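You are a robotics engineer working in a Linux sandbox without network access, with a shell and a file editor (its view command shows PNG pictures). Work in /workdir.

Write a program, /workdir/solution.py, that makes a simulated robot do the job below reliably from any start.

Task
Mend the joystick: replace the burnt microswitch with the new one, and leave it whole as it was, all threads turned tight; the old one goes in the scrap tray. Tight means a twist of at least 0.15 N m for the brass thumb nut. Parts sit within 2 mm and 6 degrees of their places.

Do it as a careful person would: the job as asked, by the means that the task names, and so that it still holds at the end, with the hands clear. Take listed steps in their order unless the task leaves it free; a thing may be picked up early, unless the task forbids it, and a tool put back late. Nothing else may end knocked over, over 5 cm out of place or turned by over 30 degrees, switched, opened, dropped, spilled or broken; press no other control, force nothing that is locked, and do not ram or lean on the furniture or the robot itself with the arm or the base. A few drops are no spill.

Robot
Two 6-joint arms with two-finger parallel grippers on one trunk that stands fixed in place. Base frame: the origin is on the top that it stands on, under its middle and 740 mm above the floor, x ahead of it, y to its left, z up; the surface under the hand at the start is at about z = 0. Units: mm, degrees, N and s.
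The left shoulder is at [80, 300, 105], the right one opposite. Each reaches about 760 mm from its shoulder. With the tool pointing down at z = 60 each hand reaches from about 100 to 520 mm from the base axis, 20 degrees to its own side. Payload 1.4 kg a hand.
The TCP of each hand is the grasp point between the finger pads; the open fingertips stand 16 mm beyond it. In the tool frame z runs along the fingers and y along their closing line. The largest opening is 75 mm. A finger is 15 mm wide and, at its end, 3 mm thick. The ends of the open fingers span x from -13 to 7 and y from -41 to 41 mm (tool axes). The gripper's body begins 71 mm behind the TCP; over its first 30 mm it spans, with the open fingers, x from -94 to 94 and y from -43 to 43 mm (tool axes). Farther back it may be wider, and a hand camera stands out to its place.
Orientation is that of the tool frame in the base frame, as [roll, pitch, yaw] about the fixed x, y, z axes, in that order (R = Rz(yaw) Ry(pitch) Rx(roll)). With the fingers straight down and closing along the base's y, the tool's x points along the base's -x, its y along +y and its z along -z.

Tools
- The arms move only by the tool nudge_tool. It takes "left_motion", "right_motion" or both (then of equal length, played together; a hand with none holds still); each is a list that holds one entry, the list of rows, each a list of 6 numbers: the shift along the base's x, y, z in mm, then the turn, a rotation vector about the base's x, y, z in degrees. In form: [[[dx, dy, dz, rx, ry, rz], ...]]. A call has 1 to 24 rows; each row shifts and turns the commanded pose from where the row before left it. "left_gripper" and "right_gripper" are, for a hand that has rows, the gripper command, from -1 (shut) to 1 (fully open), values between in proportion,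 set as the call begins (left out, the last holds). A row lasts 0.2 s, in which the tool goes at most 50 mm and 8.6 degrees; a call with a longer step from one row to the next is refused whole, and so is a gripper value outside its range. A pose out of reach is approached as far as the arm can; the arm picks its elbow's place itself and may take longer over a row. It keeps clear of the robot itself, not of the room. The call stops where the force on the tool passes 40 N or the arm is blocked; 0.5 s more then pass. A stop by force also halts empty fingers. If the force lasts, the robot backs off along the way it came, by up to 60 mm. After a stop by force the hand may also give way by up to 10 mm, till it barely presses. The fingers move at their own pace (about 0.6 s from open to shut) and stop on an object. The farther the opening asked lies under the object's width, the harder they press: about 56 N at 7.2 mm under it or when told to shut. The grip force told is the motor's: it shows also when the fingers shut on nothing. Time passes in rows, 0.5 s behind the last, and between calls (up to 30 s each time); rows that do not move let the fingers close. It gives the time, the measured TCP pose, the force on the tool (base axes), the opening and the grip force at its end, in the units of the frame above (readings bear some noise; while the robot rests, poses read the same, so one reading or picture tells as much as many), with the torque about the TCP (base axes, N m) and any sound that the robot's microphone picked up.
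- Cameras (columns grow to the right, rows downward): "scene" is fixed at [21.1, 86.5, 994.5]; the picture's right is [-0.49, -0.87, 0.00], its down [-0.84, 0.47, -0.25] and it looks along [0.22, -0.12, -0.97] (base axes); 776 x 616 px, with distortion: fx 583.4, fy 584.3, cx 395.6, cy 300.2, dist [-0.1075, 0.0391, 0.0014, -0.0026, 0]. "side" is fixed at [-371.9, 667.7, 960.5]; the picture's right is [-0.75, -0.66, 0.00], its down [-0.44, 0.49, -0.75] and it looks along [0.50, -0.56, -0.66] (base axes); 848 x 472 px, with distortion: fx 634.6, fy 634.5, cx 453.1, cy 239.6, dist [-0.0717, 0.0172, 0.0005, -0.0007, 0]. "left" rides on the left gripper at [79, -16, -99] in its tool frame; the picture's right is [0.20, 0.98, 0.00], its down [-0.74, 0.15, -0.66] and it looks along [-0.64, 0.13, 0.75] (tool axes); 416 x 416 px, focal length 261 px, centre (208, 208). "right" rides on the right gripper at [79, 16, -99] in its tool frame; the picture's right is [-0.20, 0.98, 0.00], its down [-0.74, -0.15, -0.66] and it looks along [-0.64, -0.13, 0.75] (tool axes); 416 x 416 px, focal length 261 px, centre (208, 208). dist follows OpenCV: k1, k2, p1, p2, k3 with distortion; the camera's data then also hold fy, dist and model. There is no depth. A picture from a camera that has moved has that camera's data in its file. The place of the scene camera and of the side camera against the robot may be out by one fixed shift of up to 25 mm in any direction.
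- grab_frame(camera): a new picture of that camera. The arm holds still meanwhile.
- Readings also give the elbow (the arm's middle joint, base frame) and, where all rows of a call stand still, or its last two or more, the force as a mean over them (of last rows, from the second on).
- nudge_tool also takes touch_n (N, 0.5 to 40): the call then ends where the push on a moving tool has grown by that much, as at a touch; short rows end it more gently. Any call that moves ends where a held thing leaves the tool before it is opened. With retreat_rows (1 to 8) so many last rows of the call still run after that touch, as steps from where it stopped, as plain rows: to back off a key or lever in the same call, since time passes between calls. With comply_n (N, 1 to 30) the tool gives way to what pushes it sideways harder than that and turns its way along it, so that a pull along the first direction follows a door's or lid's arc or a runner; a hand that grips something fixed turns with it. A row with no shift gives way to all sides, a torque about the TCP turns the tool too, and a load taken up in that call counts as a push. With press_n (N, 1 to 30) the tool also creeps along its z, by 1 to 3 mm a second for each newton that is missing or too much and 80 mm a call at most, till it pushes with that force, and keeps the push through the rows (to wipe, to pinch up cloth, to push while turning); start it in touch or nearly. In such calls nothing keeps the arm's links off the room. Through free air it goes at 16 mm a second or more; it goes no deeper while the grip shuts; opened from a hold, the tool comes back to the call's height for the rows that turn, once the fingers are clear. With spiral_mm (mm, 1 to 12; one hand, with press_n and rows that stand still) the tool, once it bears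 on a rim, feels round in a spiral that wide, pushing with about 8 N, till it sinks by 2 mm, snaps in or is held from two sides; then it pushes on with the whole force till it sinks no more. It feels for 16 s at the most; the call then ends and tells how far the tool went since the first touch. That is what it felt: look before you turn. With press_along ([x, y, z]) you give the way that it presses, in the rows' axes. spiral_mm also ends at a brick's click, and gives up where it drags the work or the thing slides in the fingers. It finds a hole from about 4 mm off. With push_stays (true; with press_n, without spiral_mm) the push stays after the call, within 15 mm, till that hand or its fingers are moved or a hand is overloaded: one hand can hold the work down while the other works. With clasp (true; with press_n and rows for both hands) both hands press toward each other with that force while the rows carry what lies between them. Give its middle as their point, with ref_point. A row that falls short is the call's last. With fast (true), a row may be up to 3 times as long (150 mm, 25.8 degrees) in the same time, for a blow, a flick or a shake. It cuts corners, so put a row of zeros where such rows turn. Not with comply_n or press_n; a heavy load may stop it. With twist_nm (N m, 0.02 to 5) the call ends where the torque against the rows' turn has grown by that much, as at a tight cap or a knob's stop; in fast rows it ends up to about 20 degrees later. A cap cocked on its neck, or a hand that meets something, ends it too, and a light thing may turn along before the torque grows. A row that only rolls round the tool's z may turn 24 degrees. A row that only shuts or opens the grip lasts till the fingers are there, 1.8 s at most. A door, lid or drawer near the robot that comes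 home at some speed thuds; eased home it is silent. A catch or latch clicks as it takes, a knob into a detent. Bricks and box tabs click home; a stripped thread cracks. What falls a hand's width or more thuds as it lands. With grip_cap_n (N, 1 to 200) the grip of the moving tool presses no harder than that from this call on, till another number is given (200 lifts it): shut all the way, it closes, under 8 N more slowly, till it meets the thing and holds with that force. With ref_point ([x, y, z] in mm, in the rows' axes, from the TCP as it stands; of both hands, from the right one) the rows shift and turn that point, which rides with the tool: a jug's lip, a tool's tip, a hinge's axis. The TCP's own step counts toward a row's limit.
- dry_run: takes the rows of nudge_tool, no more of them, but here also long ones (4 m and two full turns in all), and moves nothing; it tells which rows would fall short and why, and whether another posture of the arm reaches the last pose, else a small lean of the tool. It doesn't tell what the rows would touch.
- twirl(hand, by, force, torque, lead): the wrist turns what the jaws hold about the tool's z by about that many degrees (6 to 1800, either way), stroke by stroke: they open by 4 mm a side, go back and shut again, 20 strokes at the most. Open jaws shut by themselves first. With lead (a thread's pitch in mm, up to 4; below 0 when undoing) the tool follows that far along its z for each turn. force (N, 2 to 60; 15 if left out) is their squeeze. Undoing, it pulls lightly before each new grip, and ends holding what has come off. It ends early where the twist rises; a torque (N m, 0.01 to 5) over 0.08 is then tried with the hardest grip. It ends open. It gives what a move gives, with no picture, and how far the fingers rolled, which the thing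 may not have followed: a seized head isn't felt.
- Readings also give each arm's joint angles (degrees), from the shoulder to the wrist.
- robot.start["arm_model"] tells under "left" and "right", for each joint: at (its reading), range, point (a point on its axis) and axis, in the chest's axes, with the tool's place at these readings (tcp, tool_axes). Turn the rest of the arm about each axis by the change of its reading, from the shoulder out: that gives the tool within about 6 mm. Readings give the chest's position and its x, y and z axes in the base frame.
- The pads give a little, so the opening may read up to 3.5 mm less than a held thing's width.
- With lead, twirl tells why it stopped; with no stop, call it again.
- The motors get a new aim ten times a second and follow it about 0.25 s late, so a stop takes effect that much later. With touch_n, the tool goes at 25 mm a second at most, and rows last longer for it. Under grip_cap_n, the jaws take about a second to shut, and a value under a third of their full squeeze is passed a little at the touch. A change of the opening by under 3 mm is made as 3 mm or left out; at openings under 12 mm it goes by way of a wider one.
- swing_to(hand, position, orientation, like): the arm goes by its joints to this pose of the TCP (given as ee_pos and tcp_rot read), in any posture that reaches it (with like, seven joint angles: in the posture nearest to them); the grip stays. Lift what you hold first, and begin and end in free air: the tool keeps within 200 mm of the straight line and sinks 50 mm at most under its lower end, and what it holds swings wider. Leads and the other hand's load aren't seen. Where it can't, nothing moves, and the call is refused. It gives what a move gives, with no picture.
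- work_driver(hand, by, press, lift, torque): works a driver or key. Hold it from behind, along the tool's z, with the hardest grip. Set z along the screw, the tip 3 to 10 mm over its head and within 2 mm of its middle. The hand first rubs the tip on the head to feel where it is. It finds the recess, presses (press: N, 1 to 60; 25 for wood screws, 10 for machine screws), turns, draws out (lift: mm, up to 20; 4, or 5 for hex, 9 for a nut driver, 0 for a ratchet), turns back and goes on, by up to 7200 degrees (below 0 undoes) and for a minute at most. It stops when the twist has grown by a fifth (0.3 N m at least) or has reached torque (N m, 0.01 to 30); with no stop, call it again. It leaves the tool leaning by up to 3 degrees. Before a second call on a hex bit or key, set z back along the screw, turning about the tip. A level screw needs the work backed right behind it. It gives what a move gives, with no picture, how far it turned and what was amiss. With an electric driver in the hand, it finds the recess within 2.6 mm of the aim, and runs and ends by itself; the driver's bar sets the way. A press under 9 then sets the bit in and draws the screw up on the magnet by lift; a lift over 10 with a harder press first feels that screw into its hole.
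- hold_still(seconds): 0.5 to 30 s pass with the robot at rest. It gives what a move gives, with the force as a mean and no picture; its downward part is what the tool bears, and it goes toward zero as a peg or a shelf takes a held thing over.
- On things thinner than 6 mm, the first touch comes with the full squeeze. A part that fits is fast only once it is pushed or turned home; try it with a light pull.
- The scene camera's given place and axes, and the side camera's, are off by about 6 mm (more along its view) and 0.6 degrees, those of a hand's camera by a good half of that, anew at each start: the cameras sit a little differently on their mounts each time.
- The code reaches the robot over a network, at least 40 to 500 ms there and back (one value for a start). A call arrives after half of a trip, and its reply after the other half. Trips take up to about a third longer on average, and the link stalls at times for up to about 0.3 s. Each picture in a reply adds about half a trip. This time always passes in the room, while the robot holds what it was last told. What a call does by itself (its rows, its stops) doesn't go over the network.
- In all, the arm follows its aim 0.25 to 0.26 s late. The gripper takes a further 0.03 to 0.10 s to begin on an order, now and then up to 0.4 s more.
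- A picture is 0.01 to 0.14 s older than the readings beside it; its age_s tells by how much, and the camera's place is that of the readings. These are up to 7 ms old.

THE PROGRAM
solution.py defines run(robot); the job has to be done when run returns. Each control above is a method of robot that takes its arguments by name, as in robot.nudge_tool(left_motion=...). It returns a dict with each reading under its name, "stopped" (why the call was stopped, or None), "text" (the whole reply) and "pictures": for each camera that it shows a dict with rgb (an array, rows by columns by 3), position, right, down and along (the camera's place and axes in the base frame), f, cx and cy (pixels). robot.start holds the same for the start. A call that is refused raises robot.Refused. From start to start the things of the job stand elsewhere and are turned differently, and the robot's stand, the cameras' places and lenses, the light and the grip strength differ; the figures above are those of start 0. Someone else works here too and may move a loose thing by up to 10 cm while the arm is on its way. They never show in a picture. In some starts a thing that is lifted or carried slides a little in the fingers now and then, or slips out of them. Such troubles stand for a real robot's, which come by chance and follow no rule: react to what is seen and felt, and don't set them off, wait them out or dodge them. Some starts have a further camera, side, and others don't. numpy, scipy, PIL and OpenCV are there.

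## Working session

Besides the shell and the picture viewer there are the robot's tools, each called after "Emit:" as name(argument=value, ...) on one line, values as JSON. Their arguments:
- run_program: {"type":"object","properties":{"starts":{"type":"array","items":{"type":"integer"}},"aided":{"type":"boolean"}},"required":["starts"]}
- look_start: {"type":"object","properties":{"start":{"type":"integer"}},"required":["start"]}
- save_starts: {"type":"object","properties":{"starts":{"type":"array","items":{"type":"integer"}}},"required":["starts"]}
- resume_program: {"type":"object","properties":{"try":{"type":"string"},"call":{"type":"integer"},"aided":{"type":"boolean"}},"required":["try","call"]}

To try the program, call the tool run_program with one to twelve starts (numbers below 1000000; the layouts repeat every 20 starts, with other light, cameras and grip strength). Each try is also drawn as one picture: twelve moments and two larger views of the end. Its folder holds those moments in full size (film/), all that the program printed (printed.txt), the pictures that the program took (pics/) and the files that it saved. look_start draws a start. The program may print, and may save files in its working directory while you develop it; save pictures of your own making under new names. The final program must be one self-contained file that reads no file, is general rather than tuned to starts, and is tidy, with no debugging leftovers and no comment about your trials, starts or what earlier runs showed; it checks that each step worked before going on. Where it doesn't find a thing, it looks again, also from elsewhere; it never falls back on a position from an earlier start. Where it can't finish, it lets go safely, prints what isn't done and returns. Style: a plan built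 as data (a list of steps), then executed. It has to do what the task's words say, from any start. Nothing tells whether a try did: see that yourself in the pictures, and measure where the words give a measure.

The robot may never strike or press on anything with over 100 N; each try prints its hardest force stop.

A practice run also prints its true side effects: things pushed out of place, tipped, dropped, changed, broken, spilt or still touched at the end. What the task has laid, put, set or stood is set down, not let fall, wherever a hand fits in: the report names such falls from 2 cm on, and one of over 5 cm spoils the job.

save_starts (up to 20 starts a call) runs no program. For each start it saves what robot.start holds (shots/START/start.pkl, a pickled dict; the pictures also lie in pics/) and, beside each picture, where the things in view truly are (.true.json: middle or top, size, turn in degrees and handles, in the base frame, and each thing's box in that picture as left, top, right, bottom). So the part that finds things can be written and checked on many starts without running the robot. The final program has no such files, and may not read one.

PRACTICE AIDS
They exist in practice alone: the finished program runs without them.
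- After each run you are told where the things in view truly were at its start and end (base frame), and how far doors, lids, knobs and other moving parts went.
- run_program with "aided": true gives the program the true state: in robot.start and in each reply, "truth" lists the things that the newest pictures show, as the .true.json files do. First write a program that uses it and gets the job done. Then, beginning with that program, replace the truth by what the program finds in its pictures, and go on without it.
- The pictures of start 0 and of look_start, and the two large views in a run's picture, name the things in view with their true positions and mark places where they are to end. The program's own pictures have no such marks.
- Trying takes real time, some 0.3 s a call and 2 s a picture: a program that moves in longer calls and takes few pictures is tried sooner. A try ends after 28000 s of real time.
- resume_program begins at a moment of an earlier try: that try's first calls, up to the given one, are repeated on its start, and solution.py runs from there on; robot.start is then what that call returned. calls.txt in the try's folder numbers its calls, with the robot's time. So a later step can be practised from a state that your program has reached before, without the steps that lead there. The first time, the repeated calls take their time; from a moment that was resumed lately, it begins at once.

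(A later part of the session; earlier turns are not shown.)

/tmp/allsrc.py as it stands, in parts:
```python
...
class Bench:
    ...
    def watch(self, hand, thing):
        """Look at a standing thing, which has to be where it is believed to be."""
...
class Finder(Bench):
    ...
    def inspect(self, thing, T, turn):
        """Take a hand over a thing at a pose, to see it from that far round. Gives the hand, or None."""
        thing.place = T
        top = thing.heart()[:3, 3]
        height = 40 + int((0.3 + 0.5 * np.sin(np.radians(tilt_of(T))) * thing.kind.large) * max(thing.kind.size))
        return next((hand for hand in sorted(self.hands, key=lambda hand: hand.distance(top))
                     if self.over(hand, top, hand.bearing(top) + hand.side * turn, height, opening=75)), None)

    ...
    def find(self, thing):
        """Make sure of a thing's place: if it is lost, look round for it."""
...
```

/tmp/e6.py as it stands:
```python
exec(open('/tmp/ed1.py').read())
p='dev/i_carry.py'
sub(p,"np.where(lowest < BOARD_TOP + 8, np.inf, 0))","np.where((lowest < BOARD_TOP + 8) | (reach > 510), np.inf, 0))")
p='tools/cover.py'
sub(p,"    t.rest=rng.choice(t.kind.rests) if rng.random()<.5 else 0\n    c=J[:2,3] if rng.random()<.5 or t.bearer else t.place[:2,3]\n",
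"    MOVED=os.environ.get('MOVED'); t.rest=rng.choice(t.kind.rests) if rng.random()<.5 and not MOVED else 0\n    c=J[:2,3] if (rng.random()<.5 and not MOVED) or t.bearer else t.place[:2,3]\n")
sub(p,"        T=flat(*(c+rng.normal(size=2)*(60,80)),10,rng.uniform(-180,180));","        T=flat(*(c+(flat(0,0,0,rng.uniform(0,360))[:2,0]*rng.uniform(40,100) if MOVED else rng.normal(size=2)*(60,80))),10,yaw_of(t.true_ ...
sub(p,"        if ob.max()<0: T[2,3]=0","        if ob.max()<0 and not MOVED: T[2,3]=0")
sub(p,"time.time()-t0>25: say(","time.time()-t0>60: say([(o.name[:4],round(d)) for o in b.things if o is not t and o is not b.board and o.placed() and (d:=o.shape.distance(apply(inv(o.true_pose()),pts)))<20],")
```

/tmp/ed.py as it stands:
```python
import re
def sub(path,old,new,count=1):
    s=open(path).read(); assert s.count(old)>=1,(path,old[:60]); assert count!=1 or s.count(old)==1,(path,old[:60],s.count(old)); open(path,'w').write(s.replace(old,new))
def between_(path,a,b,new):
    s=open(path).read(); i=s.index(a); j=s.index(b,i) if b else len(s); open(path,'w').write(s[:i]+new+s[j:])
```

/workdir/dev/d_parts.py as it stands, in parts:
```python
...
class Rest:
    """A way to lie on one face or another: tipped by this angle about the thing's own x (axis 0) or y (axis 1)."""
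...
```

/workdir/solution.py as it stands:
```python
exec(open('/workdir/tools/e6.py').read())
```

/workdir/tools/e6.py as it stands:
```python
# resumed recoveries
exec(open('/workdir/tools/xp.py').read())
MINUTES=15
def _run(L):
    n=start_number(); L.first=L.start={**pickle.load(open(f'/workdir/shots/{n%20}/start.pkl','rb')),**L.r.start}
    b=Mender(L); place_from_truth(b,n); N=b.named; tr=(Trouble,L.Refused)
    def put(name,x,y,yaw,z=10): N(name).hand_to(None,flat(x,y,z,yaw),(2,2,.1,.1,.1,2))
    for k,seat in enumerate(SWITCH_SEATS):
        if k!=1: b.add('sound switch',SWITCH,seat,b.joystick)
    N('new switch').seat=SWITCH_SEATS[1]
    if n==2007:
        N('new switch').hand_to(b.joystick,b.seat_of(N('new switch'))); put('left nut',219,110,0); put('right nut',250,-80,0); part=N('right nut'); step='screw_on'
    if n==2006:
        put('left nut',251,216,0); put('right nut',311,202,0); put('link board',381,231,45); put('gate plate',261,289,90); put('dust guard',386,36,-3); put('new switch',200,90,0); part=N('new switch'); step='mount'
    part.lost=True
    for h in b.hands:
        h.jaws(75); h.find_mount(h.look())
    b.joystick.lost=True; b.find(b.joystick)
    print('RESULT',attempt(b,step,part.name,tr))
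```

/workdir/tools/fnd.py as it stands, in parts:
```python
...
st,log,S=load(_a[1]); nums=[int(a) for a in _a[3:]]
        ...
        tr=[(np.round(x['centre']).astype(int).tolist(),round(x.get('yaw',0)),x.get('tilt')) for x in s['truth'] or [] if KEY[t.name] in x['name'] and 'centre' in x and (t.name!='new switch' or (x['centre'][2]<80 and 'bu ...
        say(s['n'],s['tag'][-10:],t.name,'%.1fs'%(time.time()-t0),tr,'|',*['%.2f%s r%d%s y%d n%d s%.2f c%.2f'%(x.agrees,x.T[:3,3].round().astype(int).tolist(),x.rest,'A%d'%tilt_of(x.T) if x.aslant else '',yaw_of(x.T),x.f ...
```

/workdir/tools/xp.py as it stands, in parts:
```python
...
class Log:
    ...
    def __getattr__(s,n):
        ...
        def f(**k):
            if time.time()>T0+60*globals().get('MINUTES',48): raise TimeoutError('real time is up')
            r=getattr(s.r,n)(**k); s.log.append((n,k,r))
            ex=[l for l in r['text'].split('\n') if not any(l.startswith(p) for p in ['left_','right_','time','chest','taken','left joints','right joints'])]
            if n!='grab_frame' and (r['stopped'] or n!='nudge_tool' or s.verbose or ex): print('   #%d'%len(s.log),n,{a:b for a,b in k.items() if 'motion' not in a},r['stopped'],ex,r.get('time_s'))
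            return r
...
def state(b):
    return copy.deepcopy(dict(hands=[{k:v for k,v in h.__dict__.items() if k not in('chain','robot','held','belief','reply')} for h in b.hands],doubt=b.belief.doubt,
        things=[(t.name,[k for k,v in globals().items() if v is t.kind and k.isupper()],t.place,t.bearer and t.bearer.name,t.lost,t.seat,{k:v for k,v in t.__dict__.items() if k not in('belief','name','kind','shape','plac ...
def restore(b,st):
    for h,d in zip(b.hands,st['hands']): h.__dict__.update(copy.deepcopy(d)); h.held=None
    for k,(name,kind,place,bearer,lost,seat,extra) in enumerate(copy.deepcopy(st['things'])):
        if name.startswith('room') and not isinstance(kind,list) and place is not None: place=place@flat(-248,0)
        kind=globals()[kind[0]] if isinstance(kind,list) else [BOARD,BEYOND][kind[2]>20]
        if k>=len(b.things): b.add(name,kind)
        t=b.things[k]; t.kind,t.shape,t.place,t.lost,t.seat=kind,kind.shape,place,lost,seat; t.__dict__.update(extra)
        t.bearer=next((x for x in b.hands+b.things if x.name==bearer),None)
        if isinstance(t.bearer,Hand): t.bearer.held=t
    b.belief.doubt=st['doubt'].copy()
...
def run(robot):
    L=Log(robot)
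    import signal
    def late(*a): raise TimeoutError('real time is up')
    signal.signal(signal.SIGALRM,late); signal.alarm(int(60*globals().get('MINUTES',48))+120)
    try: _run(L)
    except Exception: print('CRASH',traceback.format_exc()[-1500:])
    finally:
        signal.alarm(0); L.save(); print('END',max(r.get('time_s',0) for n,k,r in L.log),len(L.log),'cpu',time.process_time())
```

```bash
cd /workdir; cat runs/026_start2007/dev.txt | cut -c1-200; cat runs/027_start2006/dev.txt | cut -c1-200 | tail -30
```

```text
CRASH Traceback (most recent call last):
  File "<string>", line 95, in run
  File "<string>", line 17, in _run
  File "<string>", line 47, in g
  File "/tmp/allsrc.py", line 930, in jaws
    self.send([self.command], opening, **options)
    ~~~~~~~~~^^^^^^^^^^^^^^^^^^^^^^^^^^^^^^^^^^^^
  File "/tmp/allsrc.py", line 851, in send
    self.read(self.robot.nudge_tool(**{self.name + "_motion": [rows]}, **options))
              ~~~~~~~~~~~~~~~~~~~~~^^^^^^^^^^^^^^^^^^^^^^^^^^^^^^^^^^^^^^^^^^^^^^
  File "<string>", line 11, in f
TimeoutError: real time is up

    go #5 right [ 320. -415.  170.] 35 miss [-2.48 -3.05 -2.5  -0.2   0.39 -0.48] t 416.3
    go #6 left [166. 182. 170.] -48 miss [ 0.99  0.56 -1.97  0.19  0.38  0.09] t 419.1
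    spot #7 find left joystick []
CRASH and, point, hand.bearing(point) + hand.side * turn, 160, back=100, opening=75):
       ~~~~~~~~~^^^^^^^^^^^^^^^^^^^^^^^^^^^^^^^^^^^^^^^^^^^^^^^^^^^^^^^^^^^^^^^^^^^^^^^^^^^^^^^^
  File "/tmp/allsrc.py", line 1423, in over
    self.travel(hand, T, opening, give=25)
    ~~~~~~~~~~~^^^^^^^^^^^^^^^^^^^^^^^^^^^
  File "/tmp/allsrc.py", line 1184, in travel
    self.rest(self.other(hand))
    ~~~~~~~~~^^^^^^^^^^^^^^^^^^
  File "/tmp/allsrc.py", line 1189, in rest
    self.go(hand, self.station(hand), None, 35)
    ~~~~~~~^^^^^^^^^^^^^^^^^^^^^^^^^^^^^^^^^^^^
  File "<string>", line 47, in g
  File "/tmp/allsrc.py", line 1193, in go
    if hand.sweep(self.route(hand, goal, max(hand.width, opening or 0), give), opening=opening):
       ~~~~~~~~~~^^^^^^^^^^^^^^^^^^^^^^^^^^^^^^^^^^^^^^^^^^^^^^^^^^^^^^^^^^^^^^^^^^^^^^^^^^^^^^
  File "/tmp/allsrc.py", line 915, in sweep
    return self.follow(np.array([np.interp(reached, lengths, column) for column in way.T]).T, **options)
           ~~~~~~~~~~~^^^^^^^^^^^^^^^^^^^^^^^^^^^^^^^^^^^^^^^^^^^^^^^^^^^^^^^^^^^^^^^^^^^^^^^^^^^^^^^^^^
  File "/tmp/allsrc.py", line 881, in follow
    if not self.send(commands[k:k + 24], **options):
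           ~~~~~~~~~^^^^^^^^^^^^^^^^^^^^^^^^^^^^^^^
  File "/tmp/allsrc.py", line 851, in send
    self.read(self.robot.nudge_tool(**{self.name + "_motion": [rows]}, **options))
              ~~~~~~~~~~~~~~~~~~~~~^^^^^^^^^^^^^^^^^^^^^^^^^^^^^^^^^^^^^^^^^^^^^^
  File "<string>", line 11, in f
TimeoutError: real time is up
```

```bash
cd /workdir && python3 - <<'E'
import sys; sys.path.insert(0,'/tmp')
from ed import *
X='tools/xp.py'
sub(X,"            if time.time()>T0+60*globals().get('MINUTES',48): raise","            if s.log and time.time()>T0+60*globals().get('MINUTES',48): raise")
sub(X,"r=getattr(s.r,n)(**k); s.log.append((n,k,r))","r=getattr(s.r,n)(**k); s.log.append((n,k,r))\n            if len(s.log)==1: globals()['T0']=time.time()")
sub(X,"{k:v for k,v in t.__dict__.items() if k not in('belief','name','kind','shape','place','bearer','lost','seat','span')}","{k:(v.angle,v.axis) if k=='rest' else v for k,v in t.__dict__.items() if k not in('belief','name','kind','shape','place','bearer','lost','seat','span')}")
sub(X,"t.__dict__.update(extra)","t.__dict__.update(extra); t.rest=Rest(*t.rest) if isinstance(t.rest,tuple) else Rest(t.rest,int('switch' in name and t.rest!=0))")
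sub(X,"signal.alarm(int(60*globals().get('MINUTES',48))+120)","signal.alarm(int(60*globals().get('MINUTES',48))+120+1500*('resumed' in globals()))")
sub('tools/e6.py','MINUTES=15','MINUTES=8; resumed=1')
sub('tools/e6.py',"    b.joystick.lost=True; b.find(b.joystick)\n","    h=b.inspect(b.joystick,b.joystick.place,0); b.watch(h,b.joystick)\n")
E
sed -i "s/x.rest,'A%d'/x.rest.angle+x.rest.axis,'A%d'/" tools/fnd.py; export OMP_NUM_THREADS=1; timeout 100 python3 tools/fnd.py 022_start200 nut 2>&1 | tail -3 | cut -c1-250
```

```text
    tilt, turn = (6 if thing.kind.large else 8) if sighting.aslant else 1.5, 15 if sighting.rest.angle % 180 else 6
                                                                                   ^^^^^^^^^^^^^^^^^^^
AttributeError: 'int' object has no attribute 'angle'
```

Emit:
resume_program(try="023_start2006", call=210, aided=true)

```text
start 2006: the program ran to its end; ended at 422 s after 9 calls; force stops 0; side effects: none; picture: runs/028_start2006/film.png
truly, at the start (base frame, mm): microswitch middle [137.0, 99.0, 5.0], turned -165.0 degrees; link board middle [248.0, 90.0, 101.0], turned -90.0 degrees; gate plate middle [248.0, 90.0, 109.0], turned -90.0 degrees; dust guard middle [248.0, 90.0, 118.0], turned -90.0 degrees; brass thumb nut middle [248.0, 135.0, 128.0], turned -90.0 degrees; brass thumb nut middle [248.0, 45.0, 128.0], turned -90.0 degrees; burnt microswitch middle [222.0, 90.0, 93.0], turned 90.0 degrees; scrap tray top [240.0, -125.0, 14.0], turned -90.0 degrees; joystick kit board middle [320.0, 90.0, 5.0], turned -90.0 degrees; scrap tray middle [240.0, -125.0, 21.0], turned -90.0 degrees; arcade joystick middle [248.0, 90.0, 70.0], turned -90.0 degrees; duster middle [299.0, 535.0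, 23.0], its own corners [[287.0, 623.0, 25.0], [280.0, 537.0, 5.0], [260.0, 479.0, 10.0], [378.0, 536.0, 6.0]], 19% lying open; rag tub middle [290.0, 535.0, 20.0], turned -90.0 degrees; hinges case middle [657.0, -415.0, 32.0], turned -95.0 degrees; fuses case middle [667.0, 442.0, 32.0], turned -92.0 degrees; joystick leaflet middle [586.0, 22.0, 133.0], turned -96.0 degrees
truly, at the end (base frame, mm): microswitch middle [140.0, 96.0, 12.0], turned -154.0 degrees; microswitch middle [248.0, 64.0, 93.0], turned -180.0 degrees; microswitch middle [274.0, 90.0, 93.0], turned -90.0 degrees; microswitch middle [248.0, 116.0, 93.0], turned 0.0 degrees; link board middle [381.0, 231.0, 13.0], turned -45.0 degrees; gate plate middle [261.0, 289.0, 15.0], turned 0.0 degrees; dust guard middle [386.0, 36.0, 14.0], turned -93.0 degrees; brass thumb nut middle [251.0, 216.0, 17.0], turned -147.0 degrees; brass thumb nut middle [311.0, 202.0, 17.0], turned -8.0 degrees; burnt microswitch middle [240.0, -125.0, 19.0], turned 75.0 degrees; scrap tray top [240.0, -125.0, 14.0], turned -90.0 degrees; arcade joystick middle [248.0, 90.0, 70.0], turned -90.0 degrees; joystick kit board middle [320.0, 90.0, 5.0], turned -90.0 degrees; scrap tray middle [240.0, -125.0, 21.0], turned -90.0 degrees; hinges case middle [657.0, -415.0, 32.0], turned -95.0 degrees; duster middle [299.0, 535.0, 23.0], its own corners [[287.0, 623.0, 25.0], [280.0, 537.0, 5.0], [260.0, 479.0, 10.0], [378.0, 536.0, 6.0]], 19% lying open
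```

```bash
cd /workdir && tail -14 runs/028_start2006/dev.txt | cut -c1-200; cat tools/shots.py
```

```text
    ~~~~~~~~~^^^^^^^^^^^^^
  File "/tmp/allsrc.py", line 1478, in find
    for sighting in self.spot(hand, hand.look(), thing)[:2]:
                    ~~~~~~~~~^^^^^^^^^^^^^^^^^^^^^^^^^^
  File "<string>", line 48, in g
  File "/tmp/allsrc.py", line 1408, in spot
    self.rate(hand, picture, thing, sighting)
    ~~~~~~~~~^^^^^^^^^^^^^^^^^^^^^^^^^^^^^^^^
  File "/tmp/allsrc.py", line 1380, in rate
    tilt, turn = (6 if thing.kind.large else 8) if sighting.aslant else 1.5, 15 if sighting.rest.angle % 180 else 6
                                                                                   ^^^^^^^^^^^^^^^^^^^
AttributeError: 'int' object has no attribute 'angle'

END 421.4 9 cpu 3.260580458
import sys,os; _d='/tmp/mock/p%d'%os.getpid(); os.makedirs(_d,exist_ok=True); _cwd=os.getcwd(); os.chdir(_d); sys.path.insert(0,'/workdir/tools')
exec(open('/workdir/tools/xp.py').read()); _quiet=print
say=builtins.print
class Dummy:
    def __init__(s,st): s.start=st; s.log=[]
def load(run):
    st,log=pickle.load(open(f'/workdir/runs/{run}/log.pkl','rb')); S=pickle.load(open(f'/workdir/runs/{run}/shots.pkl','rb'))
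    for s in S:
        s['data']=log[s['n']-1][2]['pictures'][s['hand']]; s['pic']=Picture(s['data']); s['start']=st
        s['truth']=log[s['n']-1][2].get('truth')
    return st,log,S
def bench(s):
    b=Mender(Dummy(s['start'])); restore(b,s['state']); return b,b.hands[s['hand']=='right'],s['pic']
def overlay(s,names,sc=3,size=None,fitted=True):
    b,h,pic=bench(s); outs=[]; c=None
    for n in names:
        t=b.named(n); g=b.group(t)
        f=b.match(h,pic,g,(1.5,1.5,1.5,1,1,1.5) if fitted else np.full(6,1e-3)); outs.append(f.outline)
        if c is None: c=pic.project(apply(inv(h.camera()),t.heart()[:3,3]))
    return draw(pic,outs,sc,size and (c[0]-size[0]/2,c[1]-size[1]/2,*size),label=f"{s['tag'][-22:]} {s['n']}")
if __name__=='__main__':
    st,log,S=load(sys.argv[1]); sc=float(sys.argv[3]); box=eval(sys.argv[4])
    sel=[s for s in S if any(a==str(s['n']) or (not a.isdigit() and a in s['tag']) for a in sys.argv[5:])]
    mont([draw(s['pic'],[],sc,box,label=f"{s['tag'][-22:]} {s['n']}") for s in sel],int(sys.argv[2]))
```

```bash
cd /workdir; ls dev tools; wc -l dev/*.py; cat solution.py; cat tools/build.sh; cat /tmp/ed.py
```

```text
dev:
a_geom.py
b_shape.py
c_vision.py
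d_parts.py
e_arm.py
f_hand.py
g_bench.py
h_finder.py
i_carry.py
j_mend.py
k_plan.py
x_base.py

tools:
__pycache__
ba.py
build.sh
cover.py
crop.py
e1.py
e2.py
e3.py
e4.py
e5.py
e6.py
fing.py
fing0.py
fnd.py
geo1.py
geo2.py
geo3.py
geo4.py
kerr.py
kerr2.py
kin0.py
lag.py
lag2.py
ld.py
m1.py
mock.py
mont.py
pk.py
plan.py
pm.py
rep.py
seg.sh
shots.py
summ.py
x2.py
xp.py
    77 dev/a_geom.py
   128 dev/b_shape.py
   234 dev/c_vision.py
   187 dev/d_parts.py
    48 dev/e_arm.py
   285 dev/f_hand.py
   238 dev/g_bench.py
   289 dev/h_finder.py
   287 dev/i_carry.py
   352 dev/j_mend.py
    53 dev/k_plan.py
    41 dev/x_base.py
  2219 total
exec(open('/workdir/tools/e6.py').read())
#!/bin/bash
cd /workdir; python3 - <<'P'
import glob
parts=[open(f).read().strip('\n') for f in sorted(glob.glob('dev/[a-w]_*.py'))]
open('final.py','w').write('\n\n\n'.join(parts)+'\n')
P
wc -l final.py
import re
def sub(path,old,new,count=1):
    s=open(path).read(); assert s.count(old)>=1,(path,old[:60]); assert count!=1 or s.count(old)==1,(path,old[:60],s.count(old)); open(path,'w').write(s.replace(old,new))
def between_(path,a,b,new):
    s=open(path).read(); i=s.index(a); j=s.index(b,i) if b else len(s); open(path,'w').write(s[:i]+new+s[j:])
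```

```bash
cd /workdir; cat dev/h_finder.py
```

```text
# ---------------------------------------------------------------- finding things

CELL = 2.0
SLANTS = [np.eye(4), *(pose((0, 0, 5), turn) for turn in ((28, 0, 0), (-28, 0, 0), (0, 24, 0), (0, -24, 0)))]
GROUND = np.stack(np.meshgrid(np.arange(-60, 540, CELL), np.arange(-480, 480, CELL)), axis=-1)


def from_above(picture, camera, z, hiding):
    """The picture laid on a level plane: the colours of its cells, and which of them are in plain view."""
    points = apply(inv(camera), np.dstack([GROUND, np.full(GROUND.shape[:2], z)]))
    pixels, coarse = picture.project(points), picture.grid(4)
    depth = minimum_filter(picture.trace(coarse.reshape(-1, 2), hiding)[0].reshape(coarse.shape[:2]), 3)
    cells = np.clip(pixels // 4, 0, np.array(depth.shape[::-1]) - 1).astype(int)
    seen = picture.within(pixels) & (points[..., 2] > 30) & (norm(points, axis=-1) < 650)
    return picture.sample(pixels), seen & (depth[cells[..., 1], cells[..., 0]] > points[..., 2] + 14)


def patch_places(colours, seen, kind, by_label, most=3):
    """Where the view from above has a patch of the size and colour of a kind's top: (x, y, yaw), the best first.

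    A label is a bright patch that is dark all round, or a black one in brown.
    """
    like, black = (likeness(colours, np.full(seen.shape, COLOUR[name])) for name in (kind.colour, "black"))
    brightness, darkest, brown = colours.max(axis=-1), colours.min(axis=-1), kind.colour == "brown"
    if brown:   # the tray has the same hue, but purer
        like *= darkest > 0.15 * brightness
    like[grey_opening((like > 0.4) | ~seen, int(1.4 * max(kind.size) / CELL))] = 0   # too large to be it
    reach = int(norm(kind.size[:2]) / 2 / CELL) + 8
    offsets = np.stack(np.meshgrid(*[np.arange(-reach, reach + 1) * CELL] * 2), axis=-1)

    def mean(values, window):
        total, count = (cv2.filter2D(np.float32(a), -1, np.float32(window), borderType=cv2.BORDER_CONSTANT)
                        for a in (values * seen, seen))
        return total / np.maximum(count, 0.7 * window.sum())

    yaws = np.arange(0, 180, 12) if kind.symmetry else [0]
    scores = []
    for yaw in yaws:
        own = np.abs(offsets @ flat(0, 0, 0, yaw)[:2, :2])
        out = (own - np.array(kind.size[:2]) / 2).max(axis=-1) if kind.symmetry else norm(own, axis=-1) - kind.size[0] / 2
        if not by_label:
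            scores.append(mean(like, out < -0.5) - 0.8 * mean(like, (out > 3) & (out < 11)))
            continue
        rim, label = np.uint8((out > -3.8) & (out < -1.2)), (own - np.array(kind.label) / 2).max(axis=-1) < -1
        level, bright = (cv2.dilate(brightness, rim) + mean(brightness, rim)) / 2, mean(darkest, label)
        contrast = mean(black, label) - mean(black, rim) if brown else 1.3 * (bright - level) / (bright + 0.1)
        scores.append(contrast * (mean(like, rim) > 0.3))
    best, places = np.max(scores, axis=0), []
    while len(places) < most and best.max() > 0.3:
        cell = np.unravel_index(best.argmax(), best.shape)
        places.append((*GROUND[cell], yaws[np.argmax([score[cell] for score in scores])]))
        best[norm(GROUND - GROUND[cell], axis=-1) < 0.7 * min(kind.size[:2])] = 0
    return places


def slanted_poses(picture, camera, kind, scenery, veils):
    """The poses of a plate's middle at which, however it slants, it would just cover the largest patch of its colour.

    Only what shows against the scenery counts, since the mat on the table has the colour of one plate.
    """
    pixels, random = picture.grid(4), np.random.default_rng(0)
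    like = likeness(picture.sample(pixels), np.full(pixels.shape[:2], COLOUR[kind.colour]))
    depth, veiled = (picture.trace(pixels.reshape(-1, 2), bodies)[0].reshape(like.shape) for bodies in (scenery, veils))
    counts = np.isinf(veiled) & (np.isfinite(depth) | (like < 0.5) | (kind.colour != "green"))
    patches = cv2.morphologyEx(np.uint8(counts & (like > 0.5)), cv2.MORPH_CLOSE, np.ones((3, 3)))
    _, labels, stats, _ = cv2.connectedComponentsWithStats(patches)
    areas = np.r_[0, stats[1:, cv2.CC_STAT_AREA]]
    if areas.max() < 40:
        return []
    patch, side = labels == areas.argmax(), np.sqrt(areas.max())
    around = counts & (cv2.distanceTransform(np.uint8(~patch), cv2.DIST_L2, 3) < 0.6 * side)
    chosen = tuple(random.permutation(np.argwhere(around))[:900].T)
    rays, worth, depth = picture.rays(pixels[chosen]), 2 * like[chosen] - 1, depth[chosen]
    middle = picture.rays(pixels[patch].mean(axis=0)) * picture.f * np.sqrt(0.6 * np.prod(kind.size[:2])) / (4 * side)
    places = np.tile(middle, (400, 1))
    turns = Rotation.from_matrix(camera[:3, :3].T) * Rotation.from_rotvec(np.outer(np.linspace(0, np.pi, 400), UP))
    for spread in np.geomspace(1, 0.02, 30):
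        places = places * (1 + 0.15 * spread * random.normal(size=(400, 1))) + 10 * spread * random.normal(size=(400, 3))
        turns = turns * Rotation.from_rotvec(spread * random.normal(size=(400, 3)) * (0.4, 0.4, 0.2))
        own_rays, own_places = rays @ turns.as_matrix(), turns.inv().apply(places)[:, None]
        reach = own_places[..., 2:] / own_rays[..., 2:]
        covers = np.all(np.abs(own_rays * reach - own_places)[..., :2] < np.array(kind.size[:2]) / 2, axis=-1)
        lowest = apply(camera, places)[:, 2] - np.abs(camera[2, :3] @ turns.as_matrix()) @ kind.size / 2
        best = np.argsort(3 * np.maximum(-lowest, 0) - (covers & (reach[..., 0] < depth + 6)) @ worth)[np.arange(400) % 40]
        places, turns = places[best], turns[best]
    T, sight = pose(places[0]), unit(places[0])
    T[:3, :3] = turns[0].as_matrix()
    mirrored = T.copy()
    mirrored[:3, :3] = (np.eye(3) - 2 * np.outer(sight, sight)) @ T[:3, :3] * (1, 1, -1)
    return [U @ pose(turn=(180 * (U[2, 2] < 0), 0, 0)) for U in (camera @ T, camera @ mirrored)]


@dataclass
class Sighting:
    """How a thing may lie: at which of its rests, where, and whether that may be aslant, at any height."""
    rest: Rest
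    guess: np.ndarray        # the pose that the fit began from
    aslant: bool
    T: np.ndarray = None     # the fitted pose
    found: Fit = None
    agrees: float = 0.0      # how well edges and colours agree with the picture, from 0 to 1


class Finder(Bench):
    """Looks for things whose places are not known."""

    def __init__(self, robot):
        super().__init__(robot)
        self.board = self.add("board", BOARD)
        self.beyond = self.add("room beyond the board", BEYOND)
        self.joystick = self.add("joystick", JOYSTICK)
        self.tray = self.add("scrap tray", TRAY)
        self.grounds = [self.board, self.beyond, self.tray]

    def on_board(self, points):
        """How far inside the board's rim these points lie."""
        inside = np.array(self.board.kind.size[:2]) / 2 - np.abs(apply(inv(self.board.place), points)[..., :2])
        return inside.min(axis=-1)

    def map_board(self, pictures):
        """The board is the large blue patch in the two hands' pictures. The hands stay on this side of its far edge."""
        blue = np.zeros(GROUND.shape[:2], np.uint8)
        for hand, picture in zip(self.hands, pictures):
            colours, seen = from_above(picture, hand.camera(), BOARD_TOP, hand.own_parts())
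            seen &= hand.side * GROUND[..., 1] > -60
            blue |= seen & (likeness(colours, np.full(seen.shape, COLOUR["blue"])) > 0.5)
        count, labels, stats, _ = cv2.connectedComponentsWithStats(cv2.morphologyEx(blue, cv2.MORPH_OPEN, np.ones((7, 7))))
        large = [k for k in range(1, count) if stats[k, cv2.CC_STAT_AREA] * CELL ** 2 > 8000]
        if not large:
            raise Trouble("the board is not in view")
        (x, y), _, yaw = cv2.minAreaRect(GROUND[np.isin(labels, large)].astype(np.float32))
        self.board.hand_to(None, flat(x, y, 0, wrap(yaw, 90)), (10, 10, 0.1, 0.02, 0.02, 2))
        self.beyond.place = None
        for hand, picture in zip(self.hands, pictures):
            self.sight(hand, self.board, picture)
        self.beyond.hand_to(None, self.board.place)

    def uppermost(self, thing):
        """The kind of the highest large part of a thing, which is what shows from above, and the height of its top."""
        tops = [(t.kind, t.kind.size[2] + t.place[2, 3]) for t in self.group(thing)[1:] if t.kind.large]
        return max([(thing.kind, thing.kind.size[2]), *tops], key=lambda top: top[1])

    def footholds(self, thing, eye, point, height):
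        """Where the foot of a thing may be, whose top of that height seems to lie at a point; each with what bears it."""
        def foot(z):
            return eye + (point - eye) * (z + height - eye[2]) / (point[2] - eye[2]) - height * UP

        feet = [(foot(0), self.board)] * bool(self.on_board(foot(0)) < 25)
        for other in self.things if thing.kind.leans else [self.board]:
            if other.placed() and other is not thing and not other.base().lost and not isinstance(other.bearer, Hand):
                T = other.true_pose()
                feet += [(p, other) for p in map(foot, T[2, 3] + np.array(other.kind.decks))
                         if other.shape.distance(apply(inv(T), [p])) < (25 if other is self.board else 6)]
        return [(p, other) for p, other in feet if abs(p[2] + height - point[2]) < 45]

    def guesses(self, hand, picture, thing):
        """How a thing may lie, going by the patches of its colour in a picture."""
        kind, (upper, top), eye = thing.kind, self.uppermost(thing), hand.camera()
        standing, veils = self.scenery(hand, self.group(thing) + self.grounds)
        hiding, levels = standing + veils, [BOARD_TOP]
        if kind.leans and kind.large:
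            for T in slanted_poses(picture, eye, kind, standing + [(BOARD.shape, inv(eye) @ self.board.place)], veils):
                yield from (Sighting(rest, T @ flat(0, 0, -top / 2) @ kind.lying(rest), True) for rest in kind.rests)
        if kind.leans and not self.joystick.lost:
            levels.append(BOARD_TOP + self.uppermost(self.joystick)[1] + 4)
            if thing.seat is not None:
                yield Sighting(0, self.joystick.place @ thing.seat, True)
        for z, by_label in product(levels, {False, bool(kind.label)}):
            for x, y, yaw in patch_places(*from_above(picture, eye, z + top, hiding), upper, by_label):
                yaw = wrap(yaw, 180) if kind.leans or not thing.placed() else yaw_of(thing.place) + wrap(yaw - yaw_of(thing.place), 180)
                for rest in kind.rests if thing.placed() else (UPRIGHT,):
                    height = top + (kind.extent(rest)[2] - kind.size[2]) / 2
                    turns = range(0, 360, 45) if rest.angle % 180 else range(0, max(kind.symmetry, 1), 180)
                    for (p, bearer), turn in product(self.footholds(thing, eye[:3, 3], np.array([x, y, z + top]), height), turns):
                        aslant = bearer not in self.grounds
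                        for slant in SLANTS if aslant and not (kind.large or rest.angle % 180) else SLANTS[:1]:
                            yield Sighting(rest, flat(*p, yaw + turn) @ slant @ kind.lying(rest), aslant)

    def rate(self, hand, picture, thing, sighting):
        """Fit a thing from a guessed pose, whose distance from the camera is the least sure."""
        before, thing.place, thing.rest, thing.lost = (thing.place, thing.rest, thing.lost), sighting.guess, sighting.rest, False
        ray = apply(inv(thing.heart()), hand.camera()[:3, 3])
        tilt, turn = (6 if thing.kind.large else 8) if sighting.aslant else 1.5, 15 if sighting.rest.angle % 180 else 6
        doubt = np.diag(np.square(thing.telling((3, 3, 2, tilt, tilt, turn))))
        doubt[:3, :3] += np.outer(ray, ray) * 0.03 ** 2
        found = sighting.found = self.match(hand, picture, self.group(thing), doubt)
        if found.good:
            thing.adjust(found.step)
            upper = next(t for t in self.group(thing) if t.kind is self.uppermost(thing)[0])
            sighting.agrees = found.share * paint_share(self.colours(hand, picture, upper))
            sighting.agrees *= np.exp(-0.02 * found.step @ np.linalg.solve(doubt + 1e-6 * np.eye(6), found.step))
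            if thing.kind.leans and thing.kind.large:
                sighting.agrees *= np.clip(found.outline.contrast() / 0.15, 0.3, 1.0)
            elif thing.kind.leans:
                others = sum(self.scenery(hand, [thing, self.beyond]), [])
                sighting.agrees *= min(1.0, 0.2 + 1.1 * stands_out(picture, (thing.shape, inv(hand.camera()) @ thing.place), others))
            sighting.agrees *= 0.7 ** sum(norm(gap(T, thing.place)[:3]) < 25 for T in thing.mistaken)
            sighting.agrees *= 0.9 ** (sighting.aslant + (sighting.rest != before[1] and not thing.kind.large))
        ground = thing.footing(thing.place)
        level = flat(*ground[:2, 3], thing.footing(sighting.guess)[2, 3], yaw_of(ground)) @ thing.kind.lying(thing.rest)
        sighting.T = thing.place if sighting.aslant else level
        thing.place, thing.rest, thing.lost = before

    def spot(self, hand, picture, thing, earlier=()):
        """Where a picture seems to show a thing, the likeliest place first; not where one of its like is known to be."""
        taken = [t.true_pose() for t in self.things if t.kind is thing.kind and t is not thing and t.placed() and not t.lost]
        sightings = [s for s in (*self.guesses(hand, picture, thing), *(Sighting(s.rest, s.T, s.aslant) for s in earlier))
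                     if s.guess[2, 3] < BOARD_TOP + STUD_TOP + 40 and STAND.shape.distance(s.guess[None, :3, 3]) > 25
                     and self.beyond.shape.distance(apply(inv(self.beyond.place), s.guess[None, :3, 3])) > 0]
        for sighting in sightings:
            self.rate(hand, picture, thing, sighting)
        best = []
        for sighting in sorted(sightings, key=lambda s: -s.agrees * np.sqrt(s.found.amount)):
            if sighting.agrees > 0.2 and all(norm(gap(sighting.T, T)[:3]) > 16 for T in taken):
                best.append(sighting)
                taken.append(sighting.T)
        return best

    def over(self, hand, point, yaw, height, back=0, opening=None):
        """Take a hand to where its camera has a point in plain view, from about this height, or from further back."""
        yaw = hand.bearing(point) + np.clip(wrap(yaw - hand.bearing(point)), -100, 100)
        for rise in range(height, 230, 25):
            T = tool_at(apply(flat(*point[:2], point[2] + rise, yaw), (25 - back - 0.4 * (rise - 40), 0, 0)), yaw, 10)
            q = hand.joints_for(T, give=25)
            if q is not None and self.clearance(hand, q, max(hand.width, opening or 0)) > 14:
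                self.travel(hand, T, opening, give=25)
                return True
        return False

    def inspect(self, thing, T, turn):
        """Take a hand over a thing at a pose, to see it from that far round. Gives the hand, or None."""
        thing.place = T
        top = thing.heart()[:3, 3]
        height = 40 + int((0.3 + 0.5 * np.sin(np.radians(tilt_of(T))) * thing.kind.large) * max(thing.kind.size))
        return next((hand for hand in sorted(self.hands, key=lambda hand: hand.distance(top))
                     if self.over(hand, top, hand.bearing(top) + hand.side * turn, height, opening=75)), None)

    def close_look(self, thing, sighting):
        """Look for a thing from just above where it was sighted, and again if it shows elsewhere or poorly."""
        for turn in (0, -70, 60):
            hand = self.inspect(thing, sighting.T, turn)
            sightings = self.spot(hand, hand.look(), thing, [sighting]) if hand else []
            if sightings and sightings[0].agrees > 0.4 and norm(gap(sightings[0].T, sighting.T)[:2]) < 35:
                sighting, thing.rest = sightings[0], sightings[0].rest
                thing.hand_to(None, sighting.guess, (30, 30, 30, 20, 20, 20) if sighting.aslant else (30, 30, 0.3, 0.1, 0.1, 20))
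                self.learn(hand, thing, sighting.found)
                thing.mistaken += [thing.place] * bool(thing.kind.leans)
                thing.lost = sighting.aslant and not self.second_look(thing, turn)
                return not thing.lost
            if sightings:
                sighting = sightings[0]
            elif turn:
                break
        return False

    def second_look(self, thing, first):
        """See a thing from another side too, which tells how far away it was."""
        self.belief.loosen(thing.span, thing.telling((2, 2, 2, 3, 3, 3)))
        hands = (self.inspect(thing, thing.place, turn) for turn in (0, -70, 60) if turn != first)
        return any(hand and self.sight(hand, thing, hand.look()) for hand in hands)

    def outlooks(self, near):
        """Take a hand to one place after another to look round from: toward a pose, and then to the stations."""
        stations = [(hand, self.station(hand, station)) for station in STATIONS for hand in self.hands]
        if near is not None:
            point = np.r_[near[:2, 3], BOARD_TOP]
            for turn, hand in product((0, 70, -70), sorted(self.hands, key=lambda hand: hand.distance(point))):
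                if self.over(hand, point, hand.bearing(point) + hand.side * turn, 160, back=100, opening=75):
                    yield hand
            stations.sort(key=lambda station: norm(gap(station[1], near)[:2]))
        for hand, goal in stations:
            self.travel(hand, goal, 75, give=35)
            yield hand

    def find(self, thing):
        """Make sure of a thing's place: if it is lost, look round for it."""
        if not thing.lost:
            return
        last, tried = thing.place, []
        for hand in self.outlooks(last):
            for sighting in self.spot(hand, hand.look(), thing)[:2]:
                if sighting.agrees > 0.4 or all(norm(gap(sighting.T, T)[:3]) > 30 for T in tried):
                    tried.append(sighting.T)
                    if self.close_look(thing, sighting):
                        return
        thing.place, thing.mistaken = last, []
        raise Missing(f"the {thing.name} is nowhere to be seen")
```

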